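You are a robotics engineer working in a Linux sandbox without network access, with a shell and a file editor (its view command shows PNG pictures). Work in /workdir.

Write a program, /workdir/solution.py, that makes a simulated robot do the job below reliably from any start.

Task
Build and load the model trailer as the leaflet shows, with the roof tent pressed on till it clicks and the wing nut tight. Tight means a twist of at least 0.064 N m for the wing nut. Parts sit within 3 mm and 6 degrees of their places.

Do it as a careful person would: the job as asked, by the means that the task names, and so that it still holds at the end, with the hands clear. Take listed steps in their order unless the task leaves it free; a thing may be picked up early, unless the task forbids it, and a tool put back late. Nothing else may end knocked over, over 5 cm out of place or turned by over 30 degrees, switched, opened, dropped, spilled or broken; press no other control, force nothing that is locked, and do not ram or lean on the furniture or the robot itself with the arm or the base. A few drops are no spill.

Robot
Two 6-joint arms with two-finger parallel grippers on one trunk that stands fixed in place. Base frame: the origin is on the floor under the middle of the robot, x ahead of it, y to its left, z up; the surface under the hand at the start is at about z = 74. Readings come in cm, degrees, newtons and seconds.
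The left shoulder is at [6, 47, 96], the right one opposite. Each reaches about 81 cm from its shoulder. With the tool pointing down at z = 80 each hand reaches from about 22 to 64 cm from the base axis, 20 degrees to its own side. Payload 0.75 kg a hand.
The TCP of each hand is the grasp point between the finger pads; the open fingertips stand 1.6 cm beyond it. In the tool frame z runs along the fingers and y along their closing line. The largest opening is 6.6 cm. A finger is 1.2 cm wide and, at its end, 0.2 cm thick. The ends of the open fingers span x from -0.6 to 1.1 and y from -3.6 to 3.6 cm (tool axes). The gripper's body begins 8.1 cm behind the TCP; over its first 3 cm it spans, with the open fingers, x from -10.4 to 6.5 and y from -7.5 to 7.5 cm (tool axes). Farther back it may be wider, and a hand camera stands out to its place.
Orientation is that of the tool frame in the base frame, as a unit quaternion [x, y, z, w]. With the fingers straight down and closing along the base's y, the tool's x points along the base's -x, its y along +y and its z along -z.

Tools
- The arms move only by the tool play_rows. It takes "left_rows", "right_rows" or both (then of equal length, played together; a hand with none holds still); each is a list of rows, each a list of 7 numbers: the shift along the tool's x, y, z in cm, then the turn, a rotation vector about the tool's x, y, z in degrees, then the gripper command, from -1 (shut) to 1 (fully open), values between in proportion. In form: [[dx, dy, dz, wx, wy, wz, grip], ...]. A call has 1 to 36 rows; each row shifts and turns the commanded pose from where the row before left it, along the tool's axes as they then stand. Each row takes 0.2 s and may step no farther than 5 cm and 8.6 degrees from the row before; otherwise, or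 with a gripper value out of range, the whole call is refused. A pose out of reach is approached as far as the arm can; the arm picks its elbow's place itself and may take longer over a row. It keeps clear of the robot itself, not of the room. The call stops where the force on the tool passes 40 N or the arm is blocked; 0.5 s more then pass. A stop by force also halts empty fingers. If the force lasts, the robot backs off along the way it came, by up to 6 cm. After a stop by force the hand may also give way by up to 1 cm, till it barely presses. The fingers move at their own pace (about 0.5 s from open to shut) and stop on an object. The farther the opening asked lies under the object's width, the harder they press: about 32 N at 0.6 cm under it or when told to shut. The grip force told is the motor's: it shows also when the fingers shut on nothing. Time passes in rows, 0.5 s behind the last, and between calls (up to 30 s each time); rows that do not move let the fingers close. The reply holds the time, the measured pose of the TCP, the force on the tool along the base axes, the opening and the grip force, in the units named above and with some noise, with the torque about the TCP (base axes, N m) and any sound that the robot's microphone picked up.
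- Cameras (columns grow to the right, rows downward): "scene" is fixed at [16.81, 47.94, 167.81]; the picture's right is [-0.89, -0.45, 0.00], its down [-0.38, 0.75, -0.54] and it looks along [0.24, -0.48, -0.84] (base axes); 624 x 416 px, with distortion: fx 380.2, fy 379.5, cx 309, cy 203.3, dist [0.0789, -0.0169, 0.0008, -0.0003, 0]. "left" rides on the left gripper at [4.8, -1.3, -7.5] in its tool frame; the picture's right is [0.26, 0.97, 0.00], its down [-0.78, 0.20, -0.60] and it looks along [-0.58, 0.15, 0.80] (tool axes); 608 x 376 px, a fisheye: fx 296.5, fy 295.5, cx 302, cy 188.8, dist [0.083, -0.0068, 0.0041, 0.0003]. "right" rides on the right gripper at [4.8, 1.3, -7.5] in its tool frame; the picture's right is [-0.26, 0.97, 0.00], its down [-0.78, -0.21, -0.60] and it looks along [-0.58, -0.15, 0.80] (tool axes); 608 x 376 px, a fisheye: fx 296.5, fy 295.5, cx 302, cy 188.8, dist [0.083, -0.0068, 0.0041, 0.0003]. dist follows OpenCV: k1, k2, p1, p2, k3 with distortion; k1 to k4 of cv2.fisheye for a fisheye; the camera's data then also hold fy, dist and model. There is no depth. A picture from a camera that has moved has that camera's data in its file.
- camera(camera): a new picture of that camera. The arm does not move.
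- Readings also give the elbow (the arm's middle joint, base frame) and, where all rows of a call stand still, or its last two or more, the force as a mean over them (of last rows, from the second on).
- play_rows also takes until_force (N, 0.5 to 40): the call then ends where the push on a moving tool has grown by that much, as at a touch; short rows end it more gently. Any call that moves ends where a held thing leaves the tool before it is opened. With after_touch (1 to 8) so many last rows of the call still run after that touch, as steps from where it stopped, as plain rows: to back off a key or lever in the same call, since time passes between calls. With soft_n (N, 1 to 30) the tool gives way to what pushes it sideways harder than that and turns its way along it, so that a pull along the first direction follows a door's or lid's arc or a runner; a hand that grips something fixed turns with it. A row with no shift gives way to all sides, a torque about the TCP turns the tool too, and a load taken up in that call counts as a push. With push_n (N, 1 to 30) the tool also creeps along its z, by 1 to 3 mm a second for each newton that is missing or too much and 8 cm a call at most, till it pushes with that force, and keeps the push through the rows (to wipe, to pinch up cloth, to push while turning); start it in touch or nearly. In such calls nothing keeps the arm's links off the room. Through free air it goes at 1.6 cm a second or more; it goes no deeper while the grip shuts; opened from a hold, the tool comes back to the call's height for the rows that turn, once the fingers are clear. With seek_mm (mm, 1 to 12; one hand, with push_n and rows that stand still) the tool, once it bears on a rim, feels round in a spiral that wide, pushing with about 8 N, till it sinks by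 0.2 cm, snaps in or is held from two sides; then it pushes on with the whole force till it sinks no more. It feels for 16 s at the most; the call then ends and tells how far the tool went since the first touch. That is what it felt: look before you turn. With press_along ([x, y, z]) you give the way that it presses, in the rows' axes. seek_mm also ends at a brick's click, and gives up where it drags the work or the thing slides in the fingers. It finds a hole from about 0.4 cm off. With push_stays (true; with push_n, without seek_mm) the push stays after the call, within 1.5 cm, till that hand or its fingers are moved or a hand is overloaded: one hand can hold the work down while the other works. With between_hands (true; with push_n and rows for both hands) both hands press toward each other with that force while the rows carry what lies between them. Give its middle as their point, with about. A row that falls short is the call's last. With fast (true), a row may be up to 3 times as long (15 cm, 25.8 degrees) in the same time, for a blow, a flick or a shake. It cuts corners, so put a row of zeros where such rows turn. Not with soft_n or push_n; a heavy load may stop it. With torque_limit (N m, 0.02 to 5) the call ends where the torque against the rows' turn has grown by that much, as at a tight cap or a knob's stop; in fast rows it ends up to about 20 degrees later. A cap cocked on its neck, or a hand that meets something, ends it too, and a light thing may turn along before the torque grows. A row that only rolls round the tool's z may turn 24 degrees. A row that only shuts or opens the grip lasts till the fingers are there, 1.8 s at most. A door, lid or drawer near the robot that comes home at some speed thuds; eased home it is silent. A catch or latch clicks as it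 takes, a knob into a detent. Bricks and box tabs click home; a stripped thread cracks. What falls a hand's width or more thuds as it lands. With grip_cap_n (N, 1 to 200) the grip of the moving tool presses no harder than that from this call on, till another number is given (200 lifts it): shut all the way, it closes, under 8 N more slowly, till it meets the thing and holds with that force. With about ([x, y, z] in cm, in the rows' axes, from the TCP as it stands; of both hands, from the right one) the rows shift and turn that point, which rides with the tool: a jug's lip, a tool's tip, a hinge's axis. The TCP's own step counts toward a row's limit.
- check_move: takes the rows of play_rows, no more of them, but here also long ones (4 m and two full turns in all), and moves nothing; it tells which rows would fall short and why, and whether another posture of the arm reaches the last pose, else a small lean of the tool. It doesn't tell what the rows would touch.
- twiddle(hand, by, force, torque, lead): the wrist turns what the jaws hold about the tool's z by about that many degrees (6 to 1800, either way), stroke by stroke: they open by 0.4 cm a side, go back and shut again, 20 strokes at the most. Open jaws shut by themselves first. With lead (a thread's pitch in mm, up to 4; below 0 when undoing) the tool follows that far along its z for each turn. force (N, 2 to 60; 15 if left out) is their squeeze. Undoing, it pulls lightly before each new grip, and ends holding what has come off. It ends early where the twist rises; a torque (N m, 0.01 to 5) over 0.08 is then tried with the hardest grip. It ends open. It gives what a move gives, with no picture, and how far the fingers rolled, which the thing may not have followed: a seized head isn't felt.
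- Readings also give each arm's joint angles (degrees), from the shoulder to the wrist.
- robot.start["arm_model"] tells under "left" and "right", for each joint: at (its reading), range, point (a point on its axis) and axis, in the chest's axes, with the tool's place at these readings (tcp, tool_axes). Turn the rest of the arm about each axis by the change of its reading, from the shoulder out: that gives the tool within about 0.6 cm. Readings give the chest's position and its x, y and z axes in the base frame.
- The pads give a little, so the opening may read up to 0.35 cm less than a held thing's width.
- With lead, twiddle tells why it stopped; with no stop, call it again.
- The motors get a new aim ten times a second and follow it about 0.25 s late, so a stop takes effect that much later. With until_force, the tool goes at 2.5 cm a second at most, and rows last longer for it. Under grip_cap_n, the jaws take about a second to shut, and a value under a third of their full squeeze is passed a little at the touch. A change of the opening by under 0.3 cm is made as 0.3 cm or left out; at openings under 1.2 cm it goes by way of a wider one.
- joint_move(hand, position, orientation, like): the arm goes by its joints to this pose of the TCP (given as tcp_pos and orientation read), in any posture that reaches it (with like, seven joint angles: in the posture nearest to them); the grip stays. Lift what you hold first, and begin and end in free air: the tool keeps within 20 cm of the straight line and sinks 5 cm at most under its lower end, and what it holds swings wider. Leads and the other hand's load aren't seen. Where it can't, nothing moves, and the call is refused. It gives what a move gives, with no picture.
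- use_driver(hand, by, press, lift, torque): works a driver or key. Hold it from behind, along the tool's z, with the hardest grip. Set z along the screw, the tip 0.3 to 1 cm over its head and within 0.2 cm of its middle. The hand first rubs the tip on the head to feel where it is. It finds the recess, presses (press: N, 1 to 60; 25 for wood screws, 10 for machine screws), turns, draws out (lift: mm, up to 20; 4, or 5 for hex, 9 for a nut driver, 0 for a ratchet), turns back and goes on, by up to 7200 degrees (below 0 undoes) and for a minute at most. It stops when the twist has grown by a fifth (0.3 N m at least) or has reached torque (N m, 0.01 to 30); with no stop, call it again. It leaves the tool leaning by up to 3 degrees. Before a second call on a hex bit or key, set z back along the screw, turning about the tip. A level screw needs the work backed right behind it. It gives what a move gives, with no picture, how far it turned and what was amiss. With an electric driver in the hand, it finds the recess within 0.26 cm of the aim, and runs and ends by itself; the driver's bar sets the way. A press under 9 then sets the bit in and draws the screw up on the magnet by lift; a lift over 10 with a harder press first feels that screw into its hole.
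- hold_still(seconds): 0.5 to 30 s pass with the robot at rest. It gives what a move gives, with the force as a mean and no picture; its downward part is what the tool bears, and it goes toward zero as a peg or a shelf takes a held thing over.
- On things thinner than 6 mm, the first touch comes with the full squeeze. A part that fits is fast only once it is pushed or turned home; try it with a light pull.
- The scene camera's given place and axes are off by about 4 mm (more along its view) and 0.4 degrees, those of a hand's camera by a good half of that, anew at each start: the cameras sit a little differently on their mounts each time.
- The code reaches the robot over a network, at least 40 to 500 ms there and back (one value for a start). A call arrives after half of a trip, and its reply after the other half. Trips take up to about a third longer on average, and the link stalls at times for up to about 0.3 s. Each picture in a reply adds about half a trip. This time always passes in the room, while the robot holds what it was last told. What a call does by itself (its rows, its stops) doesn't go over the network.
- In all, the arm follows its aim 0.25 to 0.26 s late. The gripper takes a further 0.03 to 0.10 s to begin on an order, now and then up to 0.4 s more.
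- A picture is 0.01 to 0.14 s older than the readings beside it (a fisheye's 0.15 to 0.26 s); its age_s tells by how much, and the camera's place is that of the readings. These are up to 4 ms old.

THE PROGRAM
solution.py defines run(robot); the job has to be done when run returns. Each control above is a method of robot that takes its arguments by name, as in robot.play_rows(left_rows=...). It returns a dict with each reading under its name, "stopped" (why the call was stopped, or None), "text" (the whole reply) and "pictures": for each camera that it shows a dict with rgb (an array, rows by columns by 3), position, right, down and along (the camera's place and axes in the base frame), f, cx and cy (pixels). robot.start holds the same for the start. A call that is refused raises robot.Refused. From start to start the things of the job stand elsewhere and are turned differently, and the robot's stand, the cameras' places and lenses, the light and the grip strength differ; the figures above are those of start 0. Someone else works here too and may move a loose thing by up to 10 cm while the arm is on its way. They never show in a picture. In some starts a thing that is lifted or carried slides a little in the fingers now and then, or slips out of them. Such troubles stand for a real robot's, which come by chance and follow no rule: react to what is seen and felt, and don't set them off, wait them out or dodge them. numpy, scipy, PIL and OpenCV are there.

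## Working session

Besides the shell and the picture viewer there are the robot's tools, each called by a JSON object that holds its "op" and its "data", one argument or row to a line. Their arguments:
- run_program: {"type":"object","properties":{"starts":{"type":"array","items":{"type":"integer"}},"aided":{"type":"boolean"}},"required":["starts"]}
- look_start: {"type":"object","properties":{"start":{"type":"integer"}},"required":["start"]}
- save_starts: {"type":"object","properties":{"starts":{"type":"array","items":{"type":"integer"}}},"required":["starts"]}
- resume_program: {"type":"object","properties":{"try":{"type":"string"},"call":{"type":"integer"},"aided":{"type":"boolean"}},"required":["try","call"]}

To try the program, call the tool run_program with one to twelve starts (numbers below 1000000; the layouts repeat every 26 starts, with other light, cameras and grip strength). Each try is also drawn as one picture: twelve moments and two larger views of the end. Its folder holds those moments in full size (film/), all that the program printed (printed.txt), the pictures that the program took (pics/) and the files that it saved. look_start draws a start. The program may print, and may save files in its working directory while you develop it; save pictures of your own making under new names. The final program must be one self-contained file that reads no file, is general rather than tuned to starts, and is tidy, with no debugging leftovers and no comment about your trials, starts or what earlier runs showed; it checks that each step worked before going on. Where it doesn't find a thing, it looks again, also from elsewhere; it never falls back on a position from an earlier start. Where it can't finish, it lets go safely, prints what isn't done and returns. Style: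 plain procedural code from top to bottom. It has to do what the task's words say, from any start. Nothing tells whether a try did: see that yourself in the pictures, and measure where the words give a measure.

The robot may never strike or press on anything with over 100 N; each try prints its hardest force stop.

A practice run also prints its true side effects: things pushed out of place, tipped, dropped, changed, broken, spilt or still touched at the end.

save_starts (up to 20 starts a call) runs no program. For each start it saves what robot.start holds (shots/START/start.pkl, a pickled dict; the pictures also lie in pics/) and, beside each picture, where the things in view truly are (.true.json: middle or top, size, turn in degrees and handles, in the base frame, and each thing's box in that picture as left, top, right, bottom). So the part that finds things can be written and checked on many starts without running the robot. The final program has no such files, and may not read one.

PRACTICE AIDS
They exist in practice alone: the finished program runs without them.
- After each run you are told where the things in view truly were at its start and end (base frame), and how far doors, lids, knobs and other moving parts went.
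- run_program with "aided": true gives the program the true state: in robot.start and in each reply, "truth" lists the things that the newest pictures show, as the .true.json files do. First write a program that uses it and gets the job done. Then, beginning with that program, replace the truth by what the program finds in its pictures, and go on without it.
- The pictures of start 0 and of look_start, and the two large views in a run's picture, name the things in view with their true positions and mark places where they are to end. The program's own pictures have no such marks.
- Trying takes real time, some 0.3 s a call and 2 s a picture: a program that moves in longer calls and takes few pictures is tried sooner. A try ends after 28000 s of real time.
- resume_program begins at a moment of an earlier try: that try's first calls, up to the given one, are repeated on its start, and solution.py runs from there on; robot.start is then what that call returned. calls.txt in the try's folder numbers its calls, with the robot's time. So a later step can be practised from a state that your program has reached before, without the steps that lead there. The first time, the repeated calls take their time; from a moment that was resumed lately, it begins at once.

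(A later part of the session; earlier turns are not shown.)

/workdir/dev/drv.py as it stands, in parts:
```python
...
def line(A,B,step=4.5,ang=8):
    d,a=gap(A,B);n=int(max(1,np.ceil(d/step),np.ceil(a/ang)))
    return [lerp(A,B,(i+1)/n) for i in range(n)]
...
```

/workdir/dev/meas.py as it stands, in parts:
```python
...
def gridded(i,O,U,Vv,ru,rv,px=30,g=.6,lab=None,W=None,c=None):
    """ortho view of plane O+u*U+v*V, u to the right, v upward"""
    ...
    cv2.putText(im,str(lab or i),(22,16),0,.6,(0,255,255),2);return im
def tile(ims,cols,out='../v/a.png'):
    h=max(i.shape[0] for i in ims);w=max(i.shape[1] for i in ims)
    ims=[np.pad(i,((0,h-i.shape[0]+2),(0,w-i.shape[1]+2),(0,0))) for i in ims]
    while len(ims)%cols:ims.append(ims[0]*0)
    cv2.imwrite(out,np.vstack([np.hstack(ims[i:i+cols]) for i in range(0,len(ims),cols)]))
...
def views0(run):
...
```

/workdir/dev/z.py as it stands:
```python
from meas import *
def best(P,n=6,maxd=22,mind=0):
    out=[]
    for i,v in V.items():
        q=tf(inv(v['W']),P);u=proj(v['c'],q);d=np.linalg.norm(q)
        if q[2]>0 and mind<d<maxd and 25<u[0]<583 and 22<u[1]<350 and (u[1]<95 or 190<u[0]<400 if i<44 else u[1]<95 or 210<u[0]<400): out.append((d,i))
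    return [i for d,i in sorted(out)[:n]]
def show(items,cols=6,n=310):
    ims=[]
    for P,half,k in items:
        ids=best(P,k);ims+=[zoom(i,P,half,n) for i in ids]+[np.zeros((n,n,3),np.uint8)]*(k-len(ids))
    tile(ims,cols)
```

View /workdir/v/a.png

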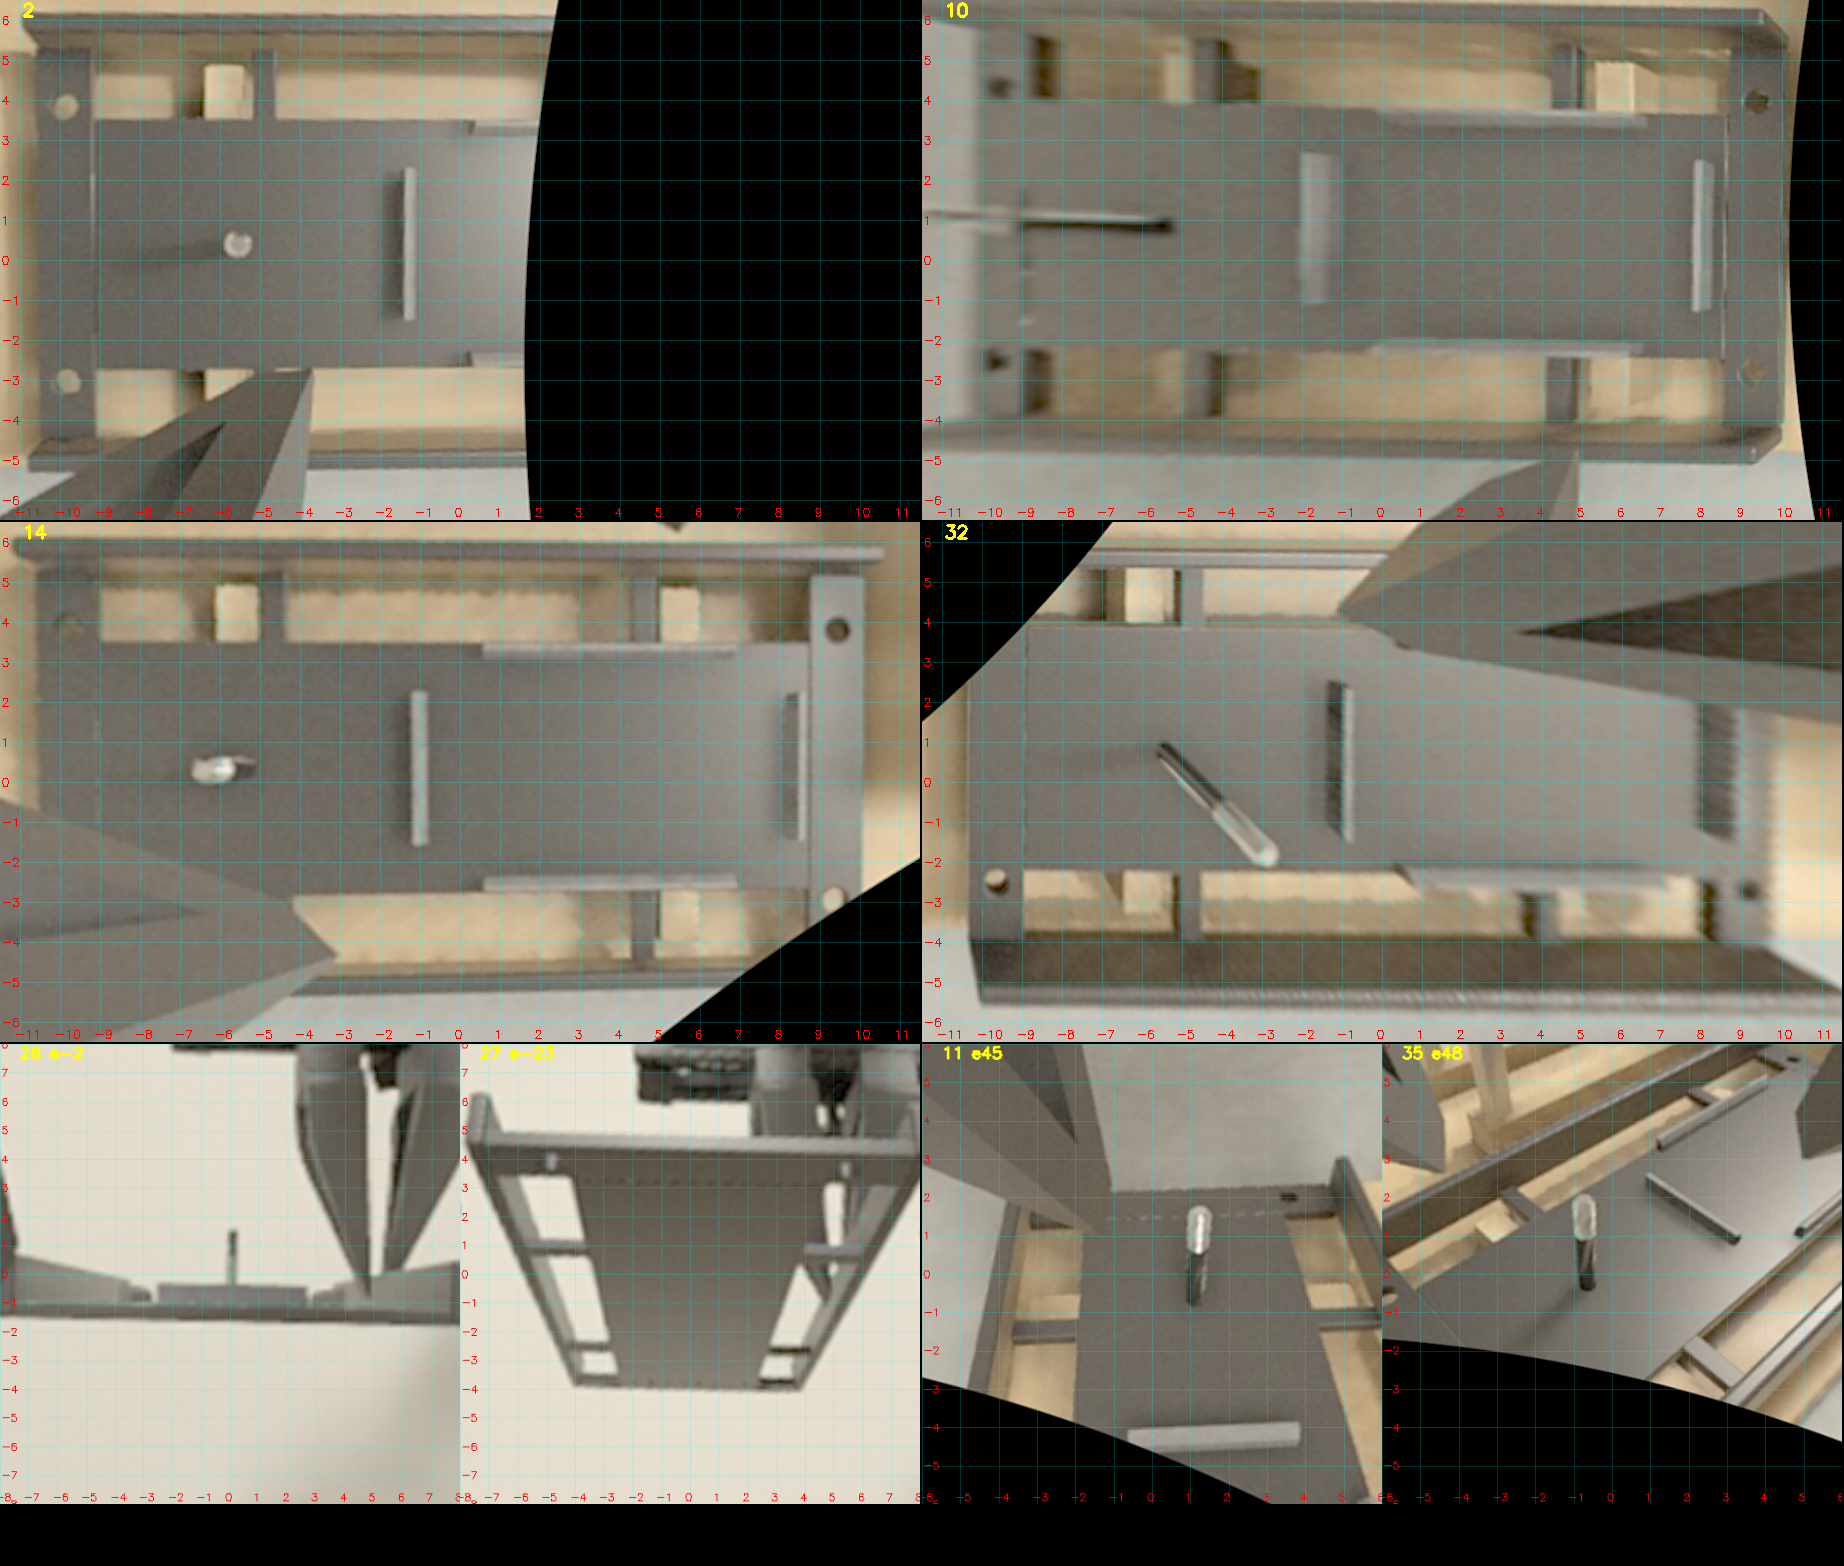

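```bash
cd /workdir/dev; python3 - <<'E'
from z import *
ims=[gridded(i,[50,-12.3,81.6],[0,1,0],[-1,0,0],(-11,12),(-7,7),40,g=.5) for i in (4,3)]
ims+=[gridded(i,[50,-12.3,80.7],[0,1,0],[-1,0,0],(3,26),(-7,7),40,g=.6) for i in (5,50)]
ims+=[gridded(i,[46,-6.8,74.9],[0,1,0],[-1,0,0],r,(-20,20),14,g=.8) for i,r in ((3,(-48,17)),(54,(-17,48)))]
tile(ims,2)
E
```

```text
(no output)
```

View /workdir/v/a.png

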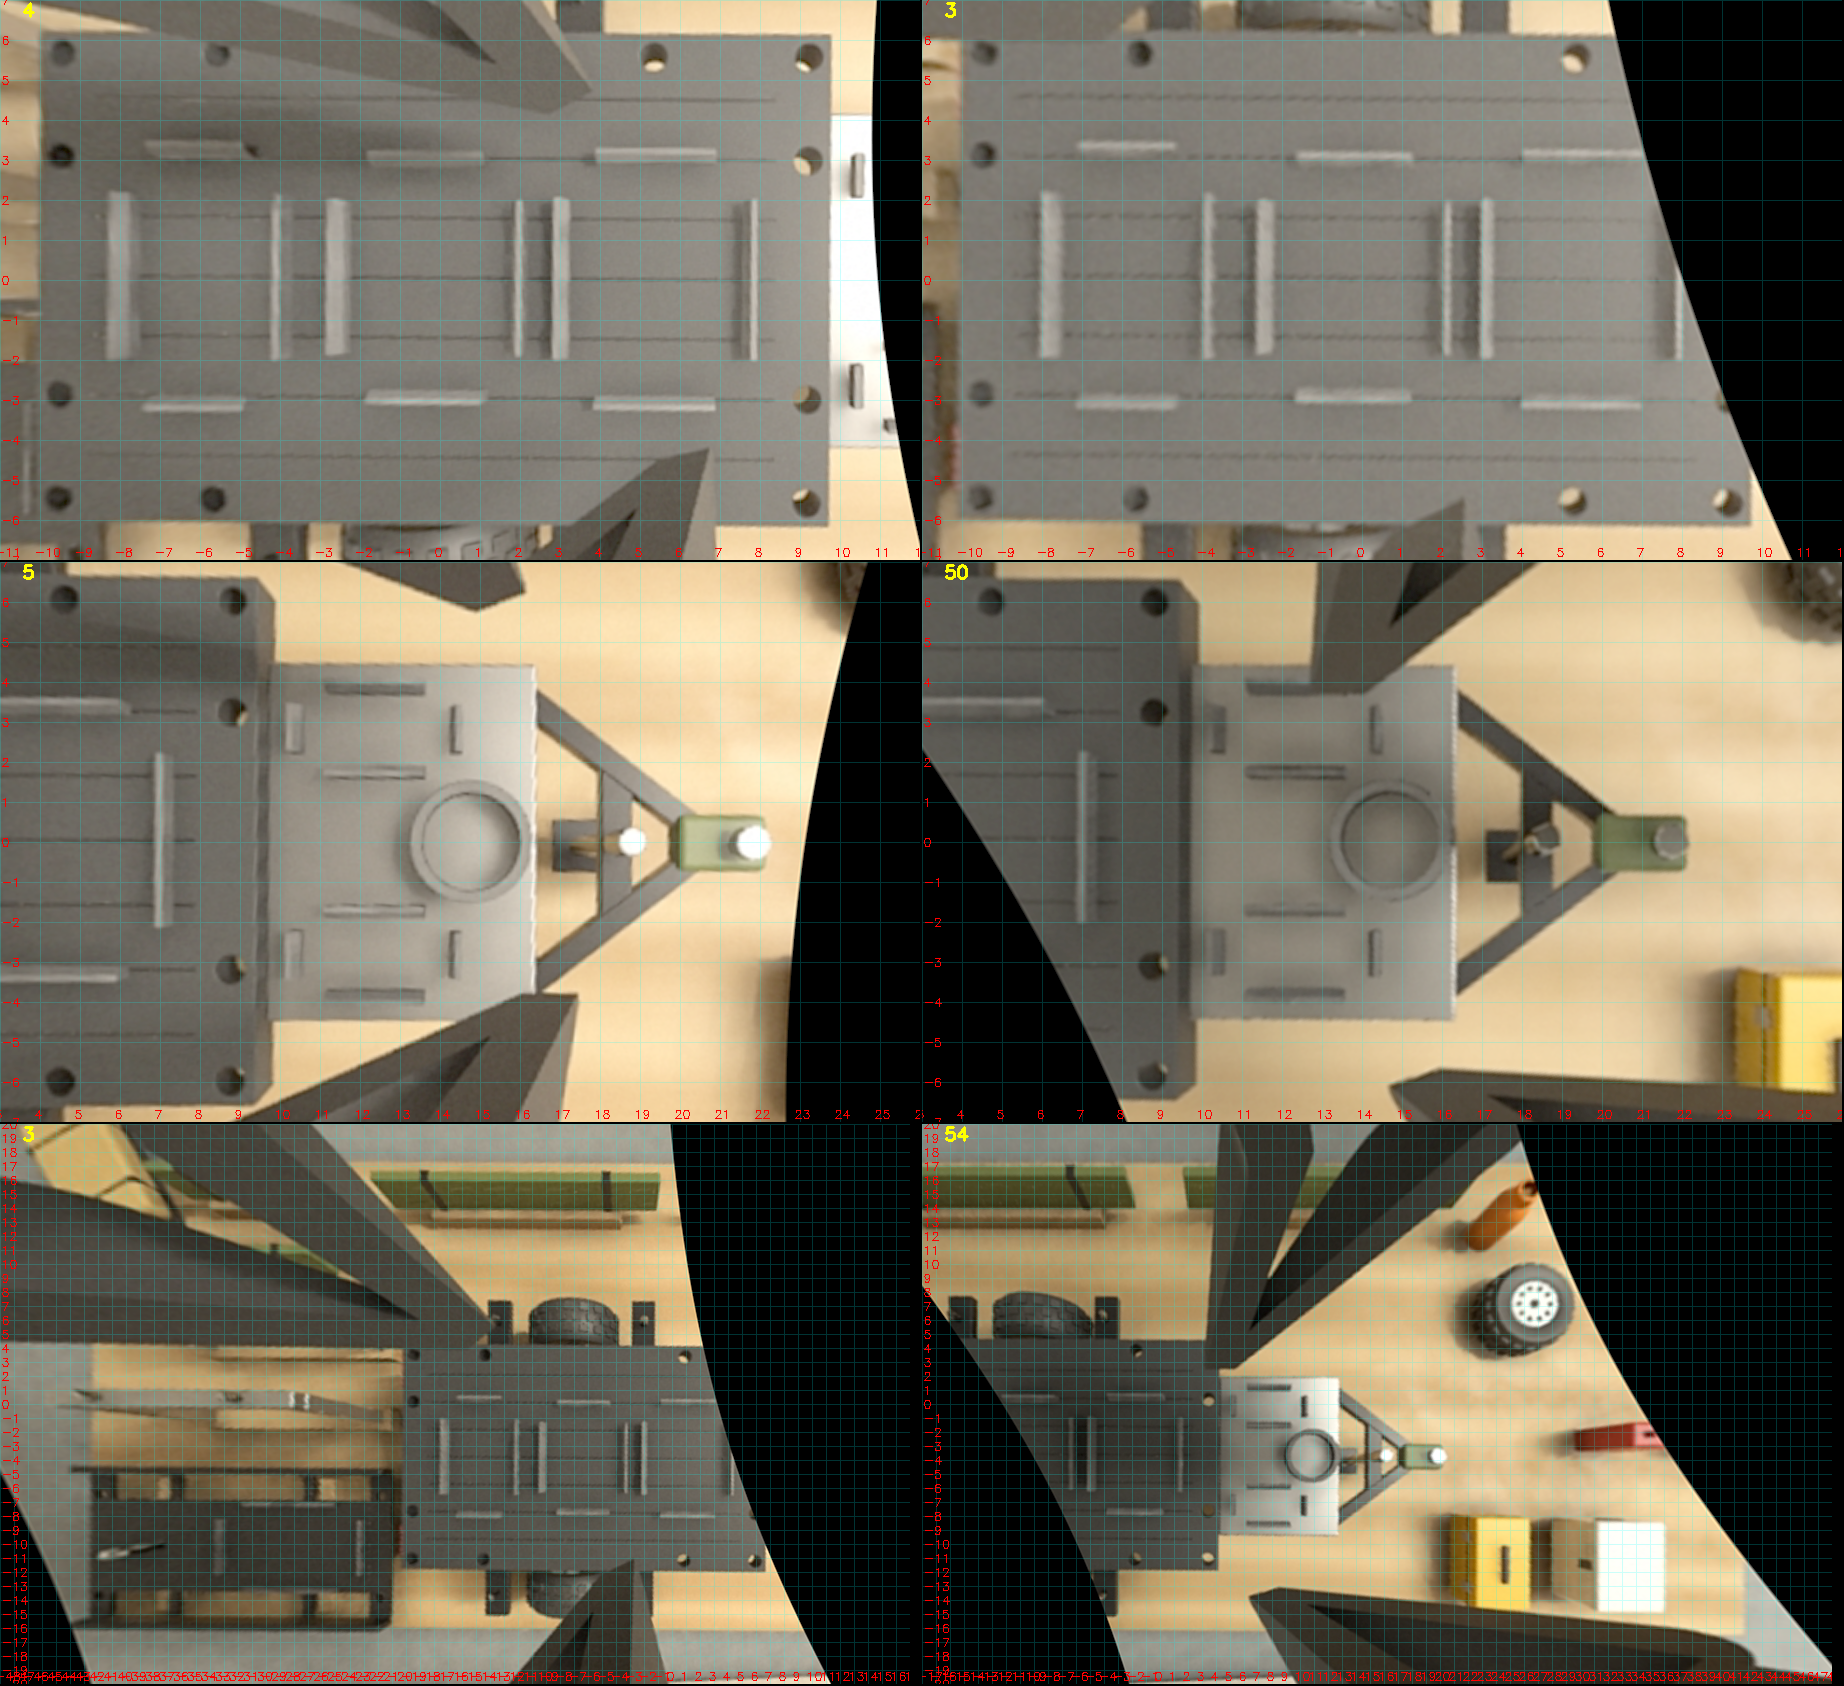

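```bash
cd /workdir/dev; python3 - <<'E'
from z import *
U=views0('006_start0')
def big(i):
    im=np.ascontiguousarray((255*(U[i]['c']['rgb']/255.)**.5).astype(np.uint8)[:,:,::-1]);im=cv2.resize(im,None,fx=1.5,fy=1.5,interpolation=cv2.INTER_CUBIC)
    for x in range(0,608,50): cv2.putText(im,str(x),(int(x*1.5),12),0,.4,(0,0,255),1);cv2.line(im,(int(x*1.5),0),(int(x*1.5),6),(0,0,255))
    for y in range(50,376,50): cv2.putText(im,str(y),(0,int(y*1.5)),0,.4,(0,0,255),1)
    return im
t=lambda i:U[i]['tool']['right']
def side(i,U_,y0):
    M=t(i);return gridded(i,tf(M,y0),M[:3,:3]@U_,-M[:3,2],(-6,6),(-2.5,9),49,g=.5,W=U[i]['W'],c=U[i]['c'])
a=np.hstack([side(3,[1,0,0],[0,3.6,0]),side(6,[0,1,0],[0,0,0]),side(7,[0,1,0],[0,0,0])])
tile([big(3),big(22),big(13),big(10)],2,'../v/b.png');b=cv2.imread('../v/b.png')
cv2.imwrite('../v/a.png',np.vstack([b,np.pad(a,((0,0),(0,b.shape[1]-a.shape[1]),(0,0)))]))
E
```

```text
(no output)
```

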